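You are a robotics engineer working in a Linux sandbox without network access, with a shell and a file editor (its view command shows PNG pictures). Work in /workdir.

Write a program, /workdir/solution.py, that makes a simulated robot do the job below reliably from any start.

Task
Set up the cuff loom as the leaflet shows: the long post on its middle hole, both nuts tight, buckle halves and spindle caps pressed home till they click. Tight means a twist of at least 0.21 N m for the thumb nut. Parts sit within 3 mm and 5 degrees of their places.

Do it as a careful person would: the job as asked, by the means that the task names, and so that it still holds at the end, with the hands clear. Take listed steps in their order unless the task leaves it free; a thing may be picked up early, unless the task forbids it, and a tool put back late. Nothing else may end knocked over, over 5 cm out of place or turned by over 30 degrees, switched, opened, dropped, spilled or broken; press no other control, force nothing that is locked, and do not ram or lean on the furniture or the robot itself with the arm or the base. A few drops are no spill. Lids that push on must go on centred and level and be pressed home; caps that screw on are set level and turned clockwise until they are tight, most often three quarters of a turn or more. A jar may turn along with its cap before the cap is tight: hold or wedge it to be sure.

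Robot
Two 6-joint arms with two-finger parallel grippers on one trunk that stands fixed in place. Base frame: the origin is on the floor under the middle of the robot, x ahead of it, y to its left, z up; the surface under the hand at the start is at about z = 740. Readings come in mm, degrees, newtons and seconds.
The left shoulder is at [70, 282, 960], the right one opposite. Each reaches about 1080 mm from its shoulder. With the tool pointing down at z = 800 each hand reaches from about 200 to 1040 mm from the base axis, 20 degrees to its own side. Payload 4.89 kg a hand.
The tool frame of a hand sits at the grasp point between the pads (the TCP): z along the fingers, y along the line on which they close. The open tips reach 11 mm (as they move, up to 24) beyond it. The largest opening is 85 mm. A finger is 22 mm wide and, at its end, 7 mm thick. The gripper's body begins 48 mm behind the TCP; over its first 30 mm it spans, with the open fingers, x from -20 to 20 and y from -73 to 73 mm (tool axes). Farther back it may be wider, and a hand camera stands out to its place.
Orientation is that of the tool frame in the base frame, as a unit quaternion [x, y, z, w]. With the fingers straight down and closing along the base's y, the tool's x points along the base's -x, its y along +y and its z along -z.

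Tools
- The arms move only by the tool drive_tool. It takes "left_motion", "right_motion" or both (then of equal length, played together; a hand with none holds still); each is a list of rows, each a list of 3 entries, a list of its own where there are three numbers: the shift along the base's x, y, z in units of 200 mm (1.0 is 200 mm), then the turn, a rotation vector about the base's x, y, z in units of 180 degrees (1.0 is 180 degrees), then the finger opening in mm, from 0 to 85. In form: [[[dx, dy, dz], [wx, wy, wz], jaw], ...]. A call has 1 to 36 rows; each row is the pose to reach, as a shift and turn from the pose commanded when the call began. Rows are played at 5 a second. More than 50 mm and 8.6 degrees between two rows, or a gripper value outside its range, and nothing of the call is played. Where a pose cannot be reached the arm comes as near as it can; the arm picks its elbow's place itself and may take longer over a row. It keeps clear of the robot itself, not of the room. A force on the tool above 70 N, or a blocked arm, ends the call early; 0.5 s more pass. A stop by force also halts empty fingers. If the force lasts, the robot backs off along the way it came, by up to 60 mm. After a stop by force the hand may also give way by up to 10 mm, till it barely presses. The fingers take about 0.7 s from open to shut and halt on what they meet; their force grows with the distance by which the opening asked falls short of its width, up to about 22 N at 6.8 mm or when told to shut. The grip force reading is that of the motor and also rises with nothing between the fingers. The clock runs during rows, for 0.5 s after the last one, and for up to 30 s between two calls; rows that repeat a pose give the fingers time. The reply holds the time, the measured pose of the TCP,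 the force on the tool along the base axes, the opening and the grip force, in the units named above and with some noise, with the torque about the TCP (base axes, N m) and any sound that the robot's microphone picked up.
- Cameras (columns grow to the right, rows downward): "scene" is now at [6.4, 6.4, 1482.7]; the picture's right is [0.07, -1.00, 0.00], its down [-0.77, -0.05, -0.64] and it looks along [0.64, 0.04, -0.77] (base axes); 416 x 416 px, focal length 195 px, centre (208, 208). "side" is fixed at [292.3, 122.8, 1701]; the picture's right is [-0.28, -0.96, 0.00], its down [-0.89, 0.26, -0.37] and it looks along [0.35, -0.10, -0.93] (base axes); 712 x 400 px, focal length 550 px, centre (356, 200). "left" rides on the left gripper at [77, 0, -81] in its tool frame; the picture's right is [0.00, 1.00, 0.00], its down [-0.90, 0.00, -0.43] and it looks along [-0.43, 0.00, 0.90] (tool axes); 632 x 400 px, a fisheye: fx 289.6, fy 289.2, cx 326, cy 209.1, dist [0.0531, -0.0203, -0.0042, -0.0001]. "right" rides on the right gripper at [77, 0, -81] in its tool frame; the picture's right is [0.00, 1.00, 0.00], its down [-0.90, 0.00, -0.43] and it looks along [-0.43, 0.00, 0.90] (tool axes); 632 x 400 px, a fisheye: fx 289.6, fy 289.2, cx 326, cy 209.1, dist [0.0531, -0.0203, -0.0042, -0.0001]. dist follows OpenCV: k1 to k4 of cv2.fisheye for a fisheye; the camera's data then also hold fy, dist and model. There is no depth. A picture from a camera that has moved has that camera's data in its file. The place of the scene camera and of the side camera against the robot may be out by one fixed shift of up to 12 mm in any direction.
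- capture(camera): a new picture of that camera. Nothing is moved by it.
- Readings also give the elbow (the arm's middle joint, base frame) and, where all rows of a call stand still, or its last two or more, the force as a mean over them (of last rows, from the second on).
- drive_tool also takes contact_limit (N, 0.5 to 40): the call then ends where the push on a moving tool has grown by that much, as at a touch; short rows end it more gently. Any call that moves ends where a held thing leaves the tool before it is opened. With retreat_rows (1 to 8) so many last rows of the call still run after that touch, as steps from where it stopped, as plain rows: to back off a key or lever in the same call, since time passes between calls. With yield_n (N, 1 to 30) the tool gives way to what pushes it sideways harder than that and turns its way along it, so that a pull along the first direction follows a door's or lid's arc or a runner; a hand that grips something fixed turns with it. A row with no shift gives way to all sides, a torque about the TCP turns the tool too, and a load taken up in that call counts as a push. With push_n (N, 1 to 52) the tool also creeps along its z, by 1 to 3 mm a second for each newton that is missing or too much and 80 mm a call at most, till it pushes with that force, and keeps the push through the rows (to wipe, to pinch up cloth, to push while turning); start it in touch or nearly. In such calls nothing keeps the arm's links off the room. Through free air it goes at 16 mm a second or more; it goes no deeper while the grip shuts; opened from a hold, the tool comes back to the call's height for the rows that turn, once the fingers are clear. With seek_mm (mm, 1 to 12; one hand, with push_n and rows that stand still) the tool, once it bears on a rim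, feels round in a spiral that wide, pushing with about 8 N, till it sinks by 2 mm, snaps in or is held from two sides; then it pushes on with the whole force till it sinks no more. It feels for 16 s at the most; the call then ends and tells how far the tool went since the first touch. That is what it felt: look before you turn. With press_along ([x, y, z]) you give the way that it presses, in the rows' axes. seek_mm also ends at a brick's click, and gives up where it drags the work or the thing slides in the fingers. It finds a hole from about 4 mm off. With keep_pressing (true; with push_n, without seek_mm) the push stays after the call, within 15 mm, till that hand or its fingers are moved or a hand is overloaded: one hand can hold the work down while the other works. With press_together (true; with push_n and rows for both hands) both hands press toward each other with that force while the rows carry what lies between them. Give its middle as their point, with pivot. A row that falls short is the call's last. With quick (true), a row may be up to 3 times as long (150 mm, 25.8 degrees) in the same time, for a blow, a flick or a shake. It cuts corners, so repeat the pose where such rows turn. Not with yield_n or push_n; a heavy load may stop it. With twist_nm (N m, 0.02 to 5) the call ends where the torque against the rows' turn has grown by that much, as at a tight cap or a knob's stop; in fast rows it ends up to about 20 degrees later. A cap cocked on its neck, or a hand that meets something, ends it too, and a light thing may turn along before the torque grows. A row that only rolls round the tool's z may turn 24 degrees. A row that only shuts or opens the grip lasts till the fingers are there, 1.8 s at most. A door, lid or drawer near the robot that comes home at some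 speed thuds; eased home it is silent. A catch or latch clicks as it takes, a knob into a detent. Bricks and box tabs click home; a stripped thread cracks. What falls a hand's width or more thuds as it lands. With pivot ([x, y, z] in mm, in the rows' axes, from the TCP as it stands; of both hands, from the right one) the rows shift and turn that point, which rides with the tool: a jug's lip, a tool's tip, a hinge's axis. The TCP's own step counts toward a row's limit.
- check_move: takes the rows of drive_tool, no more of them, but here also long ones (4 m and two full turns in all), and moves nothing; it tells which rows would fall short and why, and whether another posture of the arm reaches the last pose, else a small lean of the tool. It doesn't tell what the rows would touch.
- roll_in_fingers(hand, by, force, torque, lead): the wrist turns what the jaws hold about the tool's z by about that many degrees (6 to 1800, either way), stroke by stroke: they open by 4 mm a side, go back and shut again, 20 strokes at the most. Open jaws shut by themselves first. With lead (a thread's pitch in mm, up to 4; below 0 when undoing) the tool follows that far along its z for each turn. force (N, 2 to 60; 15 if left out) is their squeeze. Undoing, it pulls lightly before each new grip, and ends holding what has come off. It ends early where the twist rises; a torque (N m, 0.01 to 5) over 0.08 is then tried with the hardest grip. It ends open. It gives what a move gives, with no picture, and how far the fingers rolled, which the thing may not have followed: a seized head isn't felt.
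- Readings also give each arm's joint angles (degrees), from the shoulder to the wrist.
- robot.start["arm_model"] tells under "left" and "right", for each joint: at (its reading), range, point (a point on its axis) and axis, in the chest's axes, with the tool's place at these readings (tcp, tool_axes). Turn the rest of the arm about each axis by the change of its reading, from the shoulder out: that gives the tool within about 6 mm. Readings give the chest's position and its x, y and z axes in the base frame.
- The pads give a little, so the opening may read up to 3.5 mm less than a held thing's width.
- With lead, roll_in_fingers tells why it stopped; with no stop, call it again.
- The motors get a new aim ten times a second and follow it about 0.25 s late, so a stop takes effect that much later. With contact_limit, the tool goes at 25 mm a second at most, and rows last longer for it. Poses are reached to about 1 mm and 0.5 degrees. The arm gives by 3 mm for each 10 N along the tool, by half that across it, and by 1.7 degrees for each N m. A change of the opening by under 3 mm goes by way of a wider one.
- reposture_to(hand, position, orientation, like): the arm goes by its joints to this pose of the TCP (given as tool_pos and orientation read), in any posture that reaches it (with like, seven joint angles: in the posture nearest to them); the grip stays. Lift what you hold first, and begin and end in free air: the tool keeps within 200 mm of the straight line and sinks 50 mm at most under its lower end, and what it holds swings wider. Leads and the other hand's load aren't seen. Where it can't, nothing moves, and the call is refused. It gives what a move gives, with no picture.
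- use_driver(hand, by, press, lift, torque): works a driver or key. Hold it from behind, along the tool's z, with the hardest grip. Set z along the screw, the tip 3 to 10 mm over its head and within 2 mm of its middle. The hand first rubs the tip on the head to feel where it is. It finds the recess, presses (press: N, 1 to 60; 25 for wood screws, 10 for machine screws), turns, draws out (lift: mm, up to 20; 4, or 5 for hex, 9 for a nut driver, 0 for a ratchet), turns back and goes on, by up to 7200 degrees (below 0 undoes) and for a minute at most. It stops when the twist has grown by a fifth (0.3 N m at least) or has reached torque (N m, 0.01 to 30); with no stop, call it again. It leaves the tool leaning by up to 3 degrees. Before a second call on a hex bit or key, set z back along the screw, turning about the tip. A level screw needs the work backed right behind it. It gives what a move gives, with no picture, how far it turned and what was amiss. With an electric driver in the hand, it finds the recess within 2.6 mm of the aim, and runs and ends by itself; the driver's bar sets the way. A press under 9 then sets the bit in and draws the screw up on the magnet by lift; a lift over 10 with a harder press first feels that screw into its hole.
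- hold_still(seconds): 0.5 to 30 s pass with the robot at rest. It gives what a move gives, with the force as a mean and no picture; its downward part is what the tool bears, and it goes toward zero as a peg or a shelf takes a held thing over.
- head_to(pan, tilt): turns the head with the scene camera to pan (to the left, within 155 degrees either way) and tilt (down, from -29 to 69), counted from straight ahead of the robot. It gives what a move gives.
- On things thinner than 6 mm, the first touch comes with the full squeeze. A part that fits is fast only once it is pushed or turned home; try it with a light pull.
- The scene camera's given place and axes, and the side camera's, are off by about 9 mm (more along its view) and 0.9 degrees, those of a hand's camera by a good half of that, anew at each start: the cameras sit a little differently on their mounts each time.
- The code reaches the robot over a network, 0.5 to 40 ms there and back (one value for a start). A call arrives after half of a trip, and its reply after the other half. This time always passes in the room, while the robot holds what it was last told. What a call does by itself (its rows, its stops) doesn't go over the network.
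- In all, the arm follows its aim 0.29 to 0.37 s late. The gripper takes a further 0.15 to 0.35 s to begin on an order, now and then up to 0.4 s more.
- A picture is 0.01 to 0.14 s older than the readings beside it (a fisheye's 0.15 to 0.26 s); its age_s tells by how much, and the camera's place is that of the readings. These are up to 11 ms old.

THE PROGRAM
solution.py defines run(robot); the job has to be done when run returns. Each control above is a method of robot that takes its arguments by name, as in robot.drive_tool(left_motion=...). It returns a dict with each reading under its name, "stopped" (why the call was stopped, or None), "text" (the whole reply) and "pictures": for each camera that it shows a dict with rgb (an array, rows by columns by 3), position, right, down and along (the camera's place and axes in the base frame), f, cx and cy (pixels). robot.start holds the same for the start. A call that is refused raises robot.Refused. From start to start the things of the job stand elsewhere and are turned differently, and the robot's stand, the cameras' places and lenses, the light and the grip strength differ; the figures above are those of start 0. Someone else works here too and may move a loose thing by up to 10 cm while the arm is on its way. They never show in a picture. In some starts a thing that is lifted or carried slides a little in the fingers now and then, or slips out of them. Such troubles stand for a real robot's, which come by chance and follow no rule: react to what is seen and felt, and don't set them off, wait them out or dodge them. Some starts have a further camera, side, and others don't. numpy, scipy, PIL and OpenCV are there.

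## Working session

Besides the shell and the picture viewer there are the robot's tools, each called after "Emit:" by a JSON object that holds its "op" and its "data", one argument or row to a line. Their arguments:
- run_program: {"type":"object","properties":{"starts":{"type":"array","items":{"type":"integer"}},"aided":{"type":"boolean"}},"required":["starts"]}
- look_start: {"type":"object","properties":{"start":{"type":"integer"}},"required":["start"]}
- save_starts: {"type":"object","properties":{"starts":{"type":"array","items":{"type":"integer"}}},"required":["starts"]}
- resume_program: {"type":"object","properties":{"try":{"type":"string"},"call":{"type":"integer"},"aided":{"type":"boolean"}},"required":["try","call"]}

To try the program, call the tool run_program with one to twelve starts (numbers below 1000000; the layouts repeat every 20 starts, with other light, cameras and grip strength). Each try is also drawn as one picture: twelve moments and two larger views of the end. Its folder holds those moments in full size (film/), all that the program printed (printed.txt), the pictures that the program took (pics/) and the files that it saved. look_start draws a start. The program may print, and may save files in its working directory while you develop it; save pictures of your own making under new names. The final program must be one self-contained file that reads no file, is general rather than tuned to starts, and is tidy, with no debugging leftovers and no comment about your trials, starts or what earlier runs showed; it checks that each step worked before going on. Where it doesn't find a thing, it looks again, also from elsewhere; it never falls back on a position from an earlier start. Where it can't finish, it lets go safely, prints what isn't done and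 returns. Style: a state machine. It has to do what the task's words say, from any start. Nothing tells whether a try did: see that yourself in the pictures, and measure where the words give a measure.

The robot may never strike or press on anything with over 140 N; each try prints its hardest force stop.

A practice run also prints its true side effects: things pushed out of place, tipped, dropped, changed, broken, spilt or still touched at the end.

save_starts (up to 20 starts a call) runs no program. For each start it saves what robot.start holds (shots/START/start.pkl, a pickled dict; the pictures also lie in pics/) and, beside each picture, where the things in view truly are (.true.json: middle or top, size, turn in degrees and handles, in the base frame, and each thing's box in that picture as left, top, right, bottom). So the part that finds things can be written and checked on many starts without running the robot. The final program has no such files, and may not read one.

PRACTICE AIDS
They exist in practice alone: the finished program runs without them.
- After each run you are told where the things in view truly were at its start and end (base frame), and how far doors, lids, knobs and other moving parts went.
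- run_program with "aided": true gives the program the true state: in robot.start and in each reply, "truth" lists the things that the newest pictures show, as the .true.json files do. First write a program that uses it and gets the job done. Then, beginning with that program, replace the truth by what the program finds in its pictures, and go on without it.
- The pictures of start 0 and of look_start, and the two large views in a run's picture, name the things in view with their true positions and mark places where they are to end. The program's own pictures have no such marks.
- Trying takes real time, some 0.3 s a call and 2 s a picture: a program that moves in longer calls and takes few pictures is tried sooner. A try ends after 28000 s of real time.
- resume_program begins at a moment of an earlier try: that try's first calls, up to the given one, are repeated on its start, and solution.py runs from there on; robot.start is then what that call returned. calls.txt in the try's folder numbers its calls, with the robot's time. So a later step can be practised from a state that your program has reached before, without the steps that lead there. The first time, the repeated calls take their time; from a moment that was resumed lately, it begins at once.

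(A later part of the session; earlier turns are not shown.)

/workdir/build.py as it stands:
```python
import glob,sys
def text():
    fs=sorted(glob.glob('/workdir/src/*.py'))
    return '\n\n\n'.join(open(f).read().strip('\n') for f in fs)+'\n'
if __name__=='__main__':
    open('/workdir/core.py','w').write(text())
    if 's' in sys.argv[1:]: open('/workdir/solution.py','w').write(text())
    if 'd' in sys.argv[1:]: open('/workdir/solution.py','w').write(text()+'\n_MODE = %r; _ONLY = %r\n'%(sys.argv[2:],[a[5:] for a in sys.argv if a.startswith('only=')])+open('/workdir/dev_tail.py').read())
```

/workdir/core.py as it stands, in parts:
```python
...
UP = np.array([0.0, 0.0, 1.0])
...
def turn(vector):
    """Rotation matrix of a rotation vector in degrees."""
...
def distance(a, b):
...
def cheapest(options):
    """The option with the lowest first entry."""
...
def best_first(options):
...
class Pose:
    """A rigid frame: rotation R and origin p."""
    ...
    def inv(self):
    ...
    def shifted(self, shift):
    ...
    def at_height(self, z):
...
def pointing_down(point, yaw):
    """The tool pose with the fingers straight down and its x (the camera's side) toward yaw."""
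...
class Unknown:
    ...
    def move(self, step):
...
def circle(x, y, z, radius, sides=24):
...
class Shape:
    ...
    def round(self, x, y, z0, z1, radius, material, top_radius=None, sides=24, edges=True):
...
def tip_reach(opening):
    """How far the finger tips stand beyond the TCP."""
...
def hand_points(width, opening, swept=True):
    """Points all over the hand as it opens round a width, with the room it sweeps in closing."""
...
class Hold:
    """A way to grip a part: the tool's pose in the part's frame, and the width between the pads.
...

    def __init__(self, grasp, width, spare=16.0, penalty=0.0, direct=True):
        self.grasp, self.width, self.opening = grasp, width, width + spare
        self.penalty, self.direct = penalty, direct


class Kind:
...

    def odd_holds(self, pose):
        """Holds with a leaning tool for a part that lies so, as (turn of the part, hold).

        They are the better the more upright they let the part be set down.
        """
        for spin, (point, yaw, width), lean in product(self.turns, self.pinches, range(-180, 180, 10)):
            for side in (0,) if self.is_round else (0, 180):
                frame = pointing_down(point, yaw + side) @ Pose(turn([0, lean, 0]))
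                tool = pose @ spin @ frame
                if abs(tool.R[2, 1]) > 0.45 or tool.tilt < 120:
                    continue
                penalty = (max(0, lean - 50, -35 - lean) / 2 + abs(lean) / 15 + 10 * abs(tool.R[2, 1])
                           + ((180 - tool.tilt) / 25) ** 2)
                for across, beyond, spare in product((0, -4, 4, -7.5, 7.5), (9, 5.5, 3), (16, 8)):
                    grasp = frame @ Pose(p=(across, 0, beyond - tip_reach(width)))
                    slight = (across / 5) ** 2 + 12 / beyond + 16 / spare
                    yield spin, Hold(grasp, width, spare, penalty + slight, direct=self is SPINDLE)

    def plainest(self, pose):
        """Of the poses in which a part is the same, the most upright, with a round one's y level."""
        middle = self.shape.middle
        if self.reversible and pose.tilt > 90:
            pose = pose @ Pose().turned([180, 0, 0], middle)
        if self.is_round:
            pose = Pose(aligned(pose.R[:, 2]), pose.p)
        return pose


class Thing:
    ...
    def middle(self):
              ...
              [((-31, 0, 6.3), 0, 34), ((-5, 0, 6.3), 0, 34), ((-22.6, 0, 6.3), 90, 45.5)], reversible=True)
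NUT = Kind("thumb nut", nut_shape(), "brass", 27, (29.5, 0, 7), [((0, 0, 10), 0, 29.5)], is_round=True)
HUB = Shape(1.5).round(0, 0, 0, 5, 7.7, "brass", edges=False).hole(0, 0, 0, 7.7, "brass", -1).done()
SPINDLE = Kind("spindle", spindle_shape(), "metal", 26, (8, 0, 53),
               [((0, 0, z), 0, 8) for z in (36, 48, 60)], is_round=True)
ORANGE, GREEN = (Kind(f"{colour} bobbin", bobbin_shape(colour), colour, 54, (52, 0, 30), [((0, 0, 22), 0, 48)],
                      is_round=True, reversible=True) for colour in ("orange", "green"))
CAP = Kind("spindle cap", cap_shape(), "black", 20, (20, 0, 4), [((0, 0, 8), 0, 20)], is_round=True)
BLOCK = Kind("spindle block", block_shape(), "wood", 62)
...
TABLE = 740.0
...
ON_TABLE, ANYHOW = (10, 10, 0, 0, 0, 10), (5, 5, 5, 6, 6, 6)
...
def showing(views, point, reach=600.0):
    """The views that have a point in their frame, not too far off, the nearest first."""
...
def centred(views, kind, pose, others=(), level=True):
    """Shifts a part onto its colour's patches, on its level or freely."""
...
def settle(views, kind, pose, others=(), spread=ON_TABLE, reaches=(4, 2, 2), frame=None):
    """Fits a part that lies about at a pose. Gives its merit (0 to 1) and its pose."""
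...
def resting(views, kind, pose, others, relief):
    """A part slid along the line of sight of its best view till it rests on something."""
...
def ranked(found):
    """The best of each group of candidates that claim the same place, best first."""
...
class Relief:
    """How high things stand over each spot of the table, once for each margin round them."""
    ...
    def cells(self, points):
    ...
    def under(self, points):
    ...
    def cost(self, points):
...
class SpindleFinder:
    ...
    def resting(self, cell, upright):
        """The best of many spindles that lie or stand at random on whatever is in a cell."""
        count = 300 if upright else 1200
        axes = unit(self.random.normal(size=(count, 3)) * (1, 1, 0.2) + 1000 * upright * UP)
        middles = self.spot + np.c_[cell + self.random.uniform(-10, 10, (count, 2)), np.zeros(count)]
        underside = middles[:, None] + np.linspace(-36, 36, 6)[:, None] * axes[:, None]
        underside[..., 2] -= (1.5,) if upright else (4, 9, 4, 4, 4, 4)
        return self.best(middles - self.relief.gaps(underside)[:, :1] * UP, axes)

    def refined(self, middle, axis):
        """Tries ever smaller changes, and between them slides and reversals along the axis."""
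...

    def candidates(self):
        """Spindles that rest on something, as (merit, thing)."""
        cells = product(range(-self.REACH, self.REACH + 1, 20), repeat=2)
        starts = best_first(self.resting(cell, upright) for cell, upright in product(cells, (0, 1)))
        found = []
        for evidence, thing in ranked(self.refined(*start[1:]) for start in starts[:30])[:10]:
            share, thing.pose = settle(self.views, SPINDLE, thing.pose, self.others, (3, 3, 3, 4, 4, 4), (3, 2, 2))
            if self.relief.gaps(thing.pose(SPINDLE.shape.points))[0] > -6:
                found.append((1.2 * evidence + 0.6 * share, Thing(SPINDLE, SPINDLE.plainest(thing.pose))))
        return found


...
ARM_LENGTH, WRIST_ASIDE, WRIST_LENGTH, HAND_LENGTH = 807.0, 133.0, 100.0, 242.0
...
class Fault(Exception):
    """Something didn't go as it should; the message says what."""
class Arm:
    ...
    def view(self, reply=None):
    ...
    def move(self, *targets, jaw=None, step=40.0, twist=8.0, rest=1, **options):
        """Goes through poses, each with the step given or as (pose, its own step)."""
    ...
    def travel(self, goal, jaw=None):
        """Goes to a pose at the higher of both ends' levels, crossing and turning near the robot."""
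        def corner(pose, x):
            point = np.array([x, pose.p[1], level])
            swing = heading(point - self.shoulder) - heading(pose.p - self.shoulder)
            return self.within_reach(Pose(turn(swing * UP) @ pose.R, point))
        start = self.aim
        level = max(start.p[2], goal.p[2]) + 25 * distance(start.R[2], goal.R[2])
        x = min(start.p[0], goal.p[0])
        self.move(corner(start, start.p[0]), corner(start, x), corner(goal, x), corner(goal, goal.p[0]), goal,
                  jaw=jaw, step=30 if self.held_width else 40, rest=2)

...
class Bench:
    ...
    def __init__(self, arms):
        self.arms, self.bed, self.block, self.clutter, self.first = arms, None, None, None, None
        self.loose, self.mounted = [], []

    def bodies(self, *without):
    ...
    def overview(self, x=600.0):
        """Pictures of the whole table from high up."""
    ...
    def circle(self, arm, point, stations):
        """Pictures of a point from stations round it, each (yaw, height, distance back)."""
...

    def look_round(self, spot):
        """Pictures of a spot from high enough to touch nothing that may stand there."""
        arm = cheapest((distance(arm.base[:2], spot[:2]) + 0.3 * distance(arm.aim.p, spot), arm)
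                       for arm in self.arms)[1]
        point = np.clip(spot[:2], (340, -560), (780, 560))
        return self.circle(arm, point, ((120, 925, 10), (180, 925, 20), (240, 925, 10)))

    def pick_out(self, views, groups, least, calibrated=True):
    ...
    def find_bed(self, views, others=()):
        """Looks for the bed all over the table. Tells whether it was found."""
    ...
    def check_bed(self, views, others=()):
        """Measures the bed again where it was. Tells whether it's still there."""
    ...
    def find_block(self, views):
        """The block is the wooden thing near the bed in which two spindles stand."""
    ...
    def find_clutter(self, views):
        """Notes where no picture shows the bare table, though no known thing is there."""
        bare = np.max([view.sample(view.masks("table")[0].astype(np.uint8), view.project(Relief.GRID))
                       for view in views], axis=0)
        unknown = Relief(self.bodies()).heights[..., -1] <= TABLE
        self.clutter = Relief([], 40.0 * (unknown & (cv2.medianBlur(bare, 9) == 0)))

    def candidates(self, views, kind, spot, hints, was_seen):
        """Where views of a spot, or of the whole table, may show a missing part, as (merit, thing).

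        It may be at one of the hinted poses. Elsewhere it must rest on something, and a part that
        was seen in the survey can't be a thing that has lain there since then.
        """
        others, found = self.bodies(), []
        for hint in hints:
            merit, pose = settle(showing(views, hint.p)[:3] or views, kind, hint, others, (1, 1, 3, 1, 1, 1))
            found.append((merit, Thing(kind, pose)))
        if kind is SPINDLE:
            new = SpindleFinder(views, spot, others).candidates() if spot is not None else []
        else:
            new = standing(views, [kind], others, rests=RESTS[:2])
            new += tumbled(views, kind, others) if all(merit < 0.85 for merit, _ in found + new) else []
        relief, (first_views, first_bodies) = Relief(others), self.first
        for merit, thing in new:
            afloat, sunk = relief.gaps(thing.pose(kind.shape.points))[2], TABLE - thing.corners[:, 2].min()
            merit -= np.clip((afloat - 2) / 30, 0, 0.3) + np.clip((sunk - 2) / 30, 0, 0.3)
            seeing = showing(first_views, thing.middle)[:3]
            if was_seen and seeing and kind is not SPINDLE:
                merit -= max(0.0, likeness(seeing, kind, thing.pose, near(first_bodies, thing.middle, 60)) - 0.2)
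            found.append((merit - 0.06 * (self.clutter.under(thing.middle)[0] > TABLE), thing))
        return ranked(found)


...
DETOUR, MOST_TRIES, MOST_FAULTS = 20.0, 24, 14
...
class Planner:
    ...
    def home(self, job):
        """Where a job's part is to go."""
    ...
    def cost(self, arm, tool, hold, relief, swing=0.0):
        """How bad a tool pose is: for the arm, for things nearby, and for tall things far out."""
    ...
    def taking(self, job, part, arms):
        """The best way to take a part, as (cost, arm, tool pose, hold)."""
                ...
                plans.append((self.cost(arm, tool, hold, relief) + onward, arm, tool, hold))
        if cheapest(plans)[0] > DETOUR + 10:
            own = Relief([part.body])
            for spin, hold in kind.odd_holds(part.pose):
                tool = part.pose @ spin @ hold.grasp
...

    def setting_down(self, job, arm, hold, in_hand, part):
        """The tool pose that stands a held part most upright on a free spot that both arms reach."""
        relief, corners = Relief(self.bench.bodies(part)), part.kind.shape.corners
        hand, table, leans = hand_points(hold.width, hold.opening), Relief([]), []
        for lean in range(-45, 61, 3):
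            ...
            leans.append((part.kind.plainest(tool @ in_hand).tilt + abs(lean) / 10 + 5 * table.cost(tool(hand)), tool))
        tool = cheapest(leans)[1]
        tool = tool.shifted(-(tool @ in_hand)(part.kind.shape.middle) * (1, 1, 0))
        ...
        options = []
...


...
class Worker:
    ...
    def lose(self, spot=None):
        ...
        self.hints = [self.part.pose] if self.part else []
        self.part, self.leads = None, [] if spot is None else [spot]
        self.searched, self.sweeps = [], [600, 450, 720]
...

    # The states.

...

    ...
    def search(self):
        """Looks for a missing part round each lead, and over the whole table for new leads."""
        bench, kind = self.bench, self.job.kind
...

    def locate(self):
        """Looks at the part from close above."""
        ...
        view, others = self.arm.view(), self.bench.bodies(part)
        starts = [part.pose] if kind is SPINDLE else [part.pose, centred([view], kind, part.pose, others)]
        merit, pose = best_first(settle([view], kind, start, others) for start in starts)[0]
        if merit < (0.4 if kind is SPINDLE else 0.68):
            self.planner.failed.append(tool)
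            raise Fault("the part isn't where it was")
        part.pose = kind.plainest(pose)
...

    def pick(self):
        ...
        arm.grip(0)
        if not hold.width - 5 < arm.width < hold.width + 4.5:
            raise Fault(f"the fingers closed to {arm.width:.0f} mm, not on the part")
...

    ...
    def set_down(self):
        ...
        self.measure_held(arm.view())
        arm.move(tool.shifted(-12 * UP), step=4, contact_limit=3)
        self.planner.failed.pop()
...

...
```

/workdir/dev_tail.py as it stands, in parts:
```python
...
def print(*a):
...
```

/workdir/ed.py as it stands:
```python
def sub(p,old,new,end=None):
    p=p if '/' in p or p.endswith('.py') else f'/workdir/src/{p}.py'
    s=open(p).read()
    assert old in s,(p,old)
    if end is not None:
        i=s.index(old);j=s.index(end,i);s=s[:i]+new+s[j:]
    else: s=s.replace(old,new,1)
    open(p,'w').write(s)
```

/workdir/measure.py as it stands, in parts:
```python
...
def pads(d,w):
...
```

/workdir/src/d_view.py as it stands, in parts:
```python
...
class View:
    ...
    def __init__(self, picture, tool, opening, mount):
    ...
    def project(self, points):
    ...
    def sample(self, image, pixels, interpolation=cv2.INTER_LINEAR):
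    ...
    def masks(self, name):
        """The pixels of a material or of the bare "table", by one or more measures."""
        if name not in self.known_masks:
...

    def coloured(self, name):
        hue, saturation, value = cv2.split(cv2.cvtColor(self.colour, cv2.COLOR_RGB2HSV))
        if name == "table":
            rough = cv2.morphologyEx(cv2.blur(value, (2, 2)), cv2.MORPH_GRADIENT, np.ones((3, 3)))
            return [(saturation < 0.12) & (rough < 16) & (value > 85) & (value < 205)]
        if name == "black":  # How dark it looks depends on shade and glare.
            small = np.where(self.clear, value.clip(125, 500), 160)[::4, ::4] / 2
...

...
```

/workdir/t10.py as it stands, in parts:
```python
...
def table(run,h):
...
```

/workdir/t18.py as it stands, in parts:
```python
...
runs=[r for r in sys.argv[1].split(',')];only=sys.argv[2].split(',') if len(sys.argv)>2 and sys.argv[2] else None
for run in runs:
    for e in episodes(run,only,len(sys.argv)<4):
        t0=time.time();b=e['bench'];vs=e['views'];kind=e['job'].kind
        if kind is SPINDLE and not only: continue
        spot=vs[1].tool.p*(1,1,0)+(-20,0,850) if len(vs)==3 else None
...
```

View /workdir/tmp/a.png

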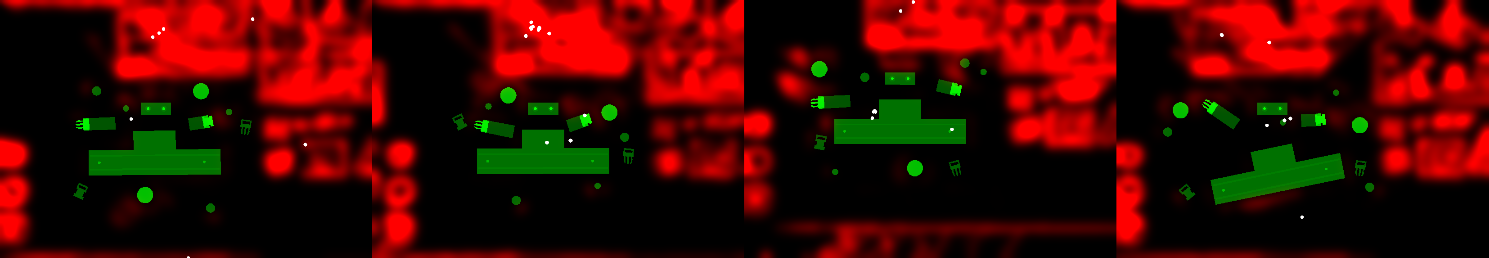

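```bash
cd /workdir && python3 - <<'E'
from ed import sub
# busy map
sub('d_view','''        if name == "table":
            rough = cv2.morphologyEx(cv2.blur(value, (2, 2)), cv2.MORPH_GRADIENT, np.ones((3, 3)))
            return [(saturation < 0.12) & (rough < 16) & (value > 85) & (value < 205)]
''','''        if name in ("table", "rough"):
            rough = cv2.morphologyEx(cv2.blur(value, (2, 2)), cv2.MORPH_GRADIENT, np.ones((3, 3))) >= 16
            return [rough if name == "rough" else ~rough & (saturation < 0.12) & (value > 85) & (value < 205)]
''')
sub('d_view','''The pixels of a material or of the bare "table", by one or more measures.''','''The pixels of a material, of the bare "table" or of "rough" places, by one or more measures.''')
sub('f_bench','''        """Notes where no picture shows the bare table''','''        """Notes where there are other things: where no picture shows the bare table, and how busy it looks."""
        bare, rough, seen = np.transpose([
            [view.sample(mask.astype(np.float32), view.project(Relief.GRID))
             for mask in (*view.masks("table"), *view.masks("rough"), view.clear)] for view in views], (1, 0, 2, 3))
        unknown = Relief(self.bodies()).heights[..., -1] <= TABLE
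        covered = cv2.medianBlur((bare.max(0) < 0.5).astype(np.uint8), 9)
        self.clutter = Relief([], 40.0 * unknown * covered)
        self.busy = cv2.GaussianBlur(rough.sum(0) * unknown / (seen.sum(0) + 0.1), (0, 0), 12)

''',end='    def candidates(')
sub('f_bench','''        self.arms, self.bed, self.block, self.clutter, self.first = arms, None, None, None, None
        self.loose, self.mounted = [], []
''','''        self.arms, self.loose, self.mounted = arms, [], []
        self.bed = self.block = self.clutter = self.busy = self.first = None
''')
sub('f_bench','''            found.append((merit - 0.06 * (self.clutter.under(thing.middle)[0] > TABLE), thing))
''','''            found.append((merit - 0.5 * self.busy[tuple(relief.cells(thing.middle)[::-1])], thing))
''')
sub('f_bench','''        for hint in hints:
            merit, pose = settle(showing(views, hint.p)[:3] or views, kind, hint, others, (1, 1, 3, 1, 1, 1))
            found.append((merit, Thing(kind, pose)))
''','''        for hint, (spread, handicap) in product(hints, (((1, 1, 3, 1, 1, 1), 0), (ANYHOW, 0.06))):
            merit, pose = settle(showing(views, hint.p)[:3] or views, kind, hint, others, spread, (5, 3, 2, 2))
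            found.append((merit - handicap, Thing(kind, kind.plainest(pose))))
''')
sub('f_bench','''    def look_round(self, spot):''','''    def look_round(self, spot, visit):''')
sub('f_bench','''        return self.circle(arm, point, ((120, 925, 10), (180, 925, 20), (240, 925, 10)))
''','''        swing, back = ((60, 20), (90, -35), (35, 70))[visit % 3]
        return self.circle(arm, point, ((180 - swing, 925, 10), (180, 925, back), (180 + swing, 925, 10)))
''')
# spindle finder
sub('d_view4','''        cells = product(range(-self.REACH, self.REACH + 1, 20), repeat=2)''','''        cells, guessed, found = list(product(range(-self.REACH, self.REACH + 1, 20), repeat=2)), [], []
        for upright, count in ((False, 27), (True, 12)):
            starts = best_first(self.resting(cell, upright) for cell in cells)[:count]
            guessed += ranked(self.refined(*start[1:]) for start in starts)[:count // 3]
        for evidence, thing in guessed:
''',end='            share, thing.pose = settle(')
sub('d_view4','count = 300 if upright else 1200','count = 600 if upright else 1200')
# holds
sub('c_shape4','''    def __init__(self, grasp, width, spare=16.0, penalty=0.0, direct=True):
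        self.grasp, self.width, self.opening = grasp, width, width + spare
''','''    def __init__(self, grasp, width, spare=16.0, penalty=0.0, direct=True, shrink=5.0):
        self.grasp, self.width, self.opening, self.narrowest = grasp, width, width + spare, width - shrink
''')
sub('c_shape4','''    def odd_holds(self, pose):''','''    def pinch_frames(self, pose):
        """Ways to set the pads on a part that lies so: (frame, width, shrinkage, tilt left after setting down).

        Besides its pinches, a short round part may be grabbed from any side; it then settles between the pads.
        """
        for spin, (point, yaw, width), lean in product(self.turns, self.pinches, range(-180, 180, 5)):
            for side in (0,) if self.is_round else (0, 180):
                frame = spin @ pointing_down(point, yaw + side) @ Pose(turn([0, lean, 0]))
                yield frame, width, 5, max(0, lean - 55, -33 - lean) + abs(lean) / 8
        for yaw, lean in product(range(0, 360, 10), (-20, 0, 20, 40)) if self.is_round and self is not SPINDLE else ():
            frame = pose.inv() @ pointing_down(pose(self.shape.middle), yaw) @ Pose(turn([0, lean, 0]))
            across = frame.inv()(self.shape.corners)[:, 1]
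            width = round(np.ptp(across))
            yield frame @ Pose(p=(0, across.min() + width / 2, 0)), width, width / 2, pose.tilt + 30

    def odd_holds(self, pose):
        """Holds with a leaning tool for a part that lies so, the best first."""
        holds = []
        for frame, width, shrink, tilt_left in self.pinch_frames(pose):
            tool = pose @ frame
            if abs(tool.R[2, 1]) < 0.45 and tool.tilt > 119:
                penalty = tilt_left / 2 + 10 * abs(tool.R[2, 1]) + ((180 - tool.tilt) / 30) ** 2
                for across, beyond, spare in product((0, -4, 4, -7.5, 7.5), (9, 5.5, 3), (16, 8)):
                    slight = (across / 5) ** 2 + 12 / beyond + 16 / spare
                    holds.append(Hold(frame @ Pose(p=(across, 0, beyond - tip_reach(width))), width, spare,
                                      penalty + slight, self is SPINDLE, shrink))
        return sorted(holds, key=lambda hold: hold.penalty)

''',end='    def plainest(')
sub('c_shape4','[((0, 0, 10), 0, 29.5)]','[((0, 0, z), 0, 29.5) for z in (10, 8.5)]')
sub('c_shape4','[((0, 0, 22), 0, 48)]','[((0, 0, 22), 0, 45)]')
sub('h_work','''            for spin, hold in kind.odd_holds(part.pose):''','''            for hold in kind.odd_holds(part.pose):
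                if DETOUR + hold.penalty > best[0]:
                    break
                tool = part.pose @ hold.grasp
                onward = DETOUR + hold.penalty + own.cost(tool(hand_points(hold.width, hold.opening, False)))
                for arm in arms if onward < best[0] else ():
                    best = cheapest((best, (self.cost(arm, tool, hold, relief) + onward, arm, tool, hold)))
        return best

''',end='    def setting_down(')
sub('h_work','''        if cheapest(plans)[0] > DETOUR + 10:''','''        best = cheapest(plans)
        if best[0] > DETOUR + 10:''')
sub('h_work','''        hand, table, leans = hand_points''','''        hand, leans = hand_points(hold.width, hold.opening), []
        for lean in range(-45, 61, 3):
            tool = pointing_down((0, 0, 0), 0) @ Pose(turn([0, lean, 0]))
            bottom = (tool @ in_hand)(corners)[:, 2].min()
            fall = max(0.0, bottom - tool(hand)[:, 2].min() + 1)
            leans.append((part.kind.plainest(tool @ in_hand).tilt + abs(lean) / 10 + fall + fall ** 2 / 4,
                          tool.at_height(TABLE - bottom + fall)))
''',end='        tool = cheapest(leans)[1]')
sub('e_arm','''        x = min(start.p[0], goal.p[0])
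''','''        lean = max(np.hypot(*pose.R[:2, 2]) for pose in (start, goal))
        x = max(min(start.p[0], goal.p[0]), 290 + HAND_LENGTH * lean)
''')
sub('i_work','if not hold.width - 5 < arm.width','if not hold.narrowest < arm.width')
sub('i_work','''        arm.move(tool.shifted(-12 * UP), step=4, contact_limit=3)''','''        arm.move((tool.shifted(6 * UP), 4), tool.shifted(-12 * UP), step=1.5, contact_limit=3)''')
# search
sub('i_work','''        self.part, self.leads = None, [] if spot is None else [spot]''','''        spot = self.bench.bed.middle if spot is None else spot
        self.part, self.searched, self.sweeps = None, [], [600, 450, 720]
        self.leads = [(1.0, spot), (0.62, None), (0.7, spot), (0.5, None), (0.48, None)]
        self.leads += [(0.47 - distance(other, spot) / 2e4, np.array(other))
                       for other in product((380, 560, 740), range(-450, 451, 180), (TABLE,))]
        return self.search

    def visits(self, spot):
        """How often this search has looked round a spot."""
        return 0 if spot is None else sum(distance(spot[:2], other[:2]) < 40 for other in self.searched)

''',end='    # The states.')
sub('i_work','''        """Looks for a missing part round each lead, and over''','''        """Follows the most promising lead to a missing part: a spot to look round, or the whole table."""
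        bench, kind = self.bench, self.job.kind
        promises = [promise - 0.15 * self.visits(spot) for promise, spot in self.leads]
        if max(promises, default=0) < 0.4:
            print(f"{self.job.name}: the {kind.name} is nowhere to be seen")
            return self.finish
        spot = self.leads.pop(np.argmax(promises))[1]
        visits = self.visits(spot)
        views = bench.overview(self.sweeps.pop(0)) if spot is None else bench.look_round(spot, visits)
        self.searched += [] if spot is None else [spot]
        bench.check_bed(views) or bench.find_bed(views)
        if kind is SPINDLE and not bench.block and bench.find_block(views):
            return self.choose
        hints = [self.planner.home(self.job), *self.hints]
        for merit, thing in bench.candidates(views, kind, spot, hints, was_seen=bool(self.hints)):
            if spot is not None and distance(thing.middle[:2], spot[:2]) < 70 and merit > 0.72 - 0.06 * visits:
                self.part = thing
                bench.loose.append(thing)
                return self.choose
            self.leads.append((merit, thing.middle))
        return self.search

''',end='    def locate(')
sub('i_work','''        starts = [part.pose] if kind is SPINDLE else''','''        fits = [settle([view], kind, part.pose, others)]
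        if kind is SPINDLE:
            merit, pose = settle([view], kind, part.pose, others, (4, 4, 1, 4, 4, 4), (7, 4, 2, 2))
            fits.append((merit - 0.2, pose))
        else:
            fits.append(settle([view], kind, centred([view], kind, part.pose, others), others))
        merit, pose = best_first(fits)[0]
        if merit < (0.4 if kind is SPINDLE else max(0.5, 0.68 - 0.03 * self.faults)):
''',end='            self.planner.failed.append(tool)\n            raise Fault("the part isn\'t where')
E
python3 build.py; sed -i 's/for run in runs:/for run in runs:/; s/if kind is SPINDLE and not only: continue/if kind is SPINDLE and not only: continue\n        if len(vs)==3 and e["n"]>1 and not any(distance(t["centre"][:2],vs[1].tool.p[:2])<90 for t in e["truth"]): continue\n        if e["n"]>6: continue/' t18.py
timeout 575 python3 t18.py 021_start61,021_start63,021_start65 'cap of' all > tmp/o1 2>&1 & timeout 575 python3 t18.py 021_start66,021_start67,021_start64 'cap of' all >tmp/o2 2>&1; wait; cat tmp/o1 tmp/o2 | sed 's/spindle cap//'
```

```text
61 95  3s 0.85 d1 t0/0 | 0.57 [944. 269. 749.]
61 99  3s 0.95 d0 t0/0 | 0.62 [944. 269. 749.]
61 106  37s 0.84 d2 t85/88 | 0.52 [ 903. -587.  749.]
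61 111  14s 0.83 d0 t84/88 | 0.52 [912. 110. 749.]
61 116  20s 0.88 d1 t92/90 | 0.64 [425. 256. 770.]
61 119  40s 0.69 d1 t78/90 | 0.42 [1018. -101.  749.]
61 123  40s 0.70 d1 t91/90 | 0.46 [ 916. -310.  749.]
61 127  52s 0.66 d1 t81/90 | 0.54 [893. 227. 749.]
63 62  115s 0.81 d4 t179/0 | 0.62 d13 t35/0
63 65  121s 0.86 d5 t178/0 | 0.62 [ 576. -440.  754.]
66 116  139s 0.77 d2 t88/88 | 0.71 [992. 200. 751.]
66 120  83s 0.70 d2 t46/88 | 0.68 [980. 207. 751.]
66 129  61s 0.81 d1 t23/88 | 0.57 [658. -60. 768.]
66 133  68s 0.80 d2 t90/88 | 0.59 [584. 184. 760.]
66 175  6s 0.91 d0 t180/180 | 0.75 d1 t0/88
66 178  6s 0.89 d0 t180/180 | 0.65 d2 t0/88
66 183  27s 0.85 d3 t22/154 | 0.47 [ 662. -175.  749.]
66 188  39s 0.89 d2 t138/135 | 0.49 [627. -52. 768.]
66 193  35s 0.86 [362.  34. 749.] | 0.53 [ 673. -180.  749.]
66 197  43s 0.86 d2 t87/88 | 0.42 [627. -48. 764.]
66 201  48s 0.89 d1 t88/88 | 0.54 [628. -51. 767.]
```

```bash
cd /workdir && ls && wc -l src/*.py
```

```text
__pycache__
build.py
cal0.py
cal1.py
core.py
dev_tail.py
devlib.py
dump.py
ed.py
epi.py
lg.sh
m1.py
m2.py
m3.py
m4.py
measure.py
mont.py
off.py
pics
rec.py
runs
shots
solution.py
src
src_021
src_old
start0
story.py
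t1.py
t10.py
t11.py
t12.py
t13.py
t14.py
t15.py
t16.py
t17.py
t18.py
t19.py
t2.py
t20.py
t21.py
t22.py
t23.py
t24.py
t25.py
t26.py
t3.py
t4.py
t5.py
t6.py
t7.py
t8.py
t9.py
tmp
viewshots.py
xlib.py
   12 src/a_head.py
  109 src/b_geom.py
  116 src/c_shape.py
  101 src/c_shape2.py
   34 src/c_shape3.py
  103 src/c_shape4.py
  168 src/d_view.py
  101 src/d_view2.py
  238 src/d_view3.py
  112 src/d_view4.py
  137 src/e_arm.py
  154 src/f_bench.py
   45 src/g_jobs.py
   72 src/h_work.py
  337 src/i_work.py
 1839 total
```

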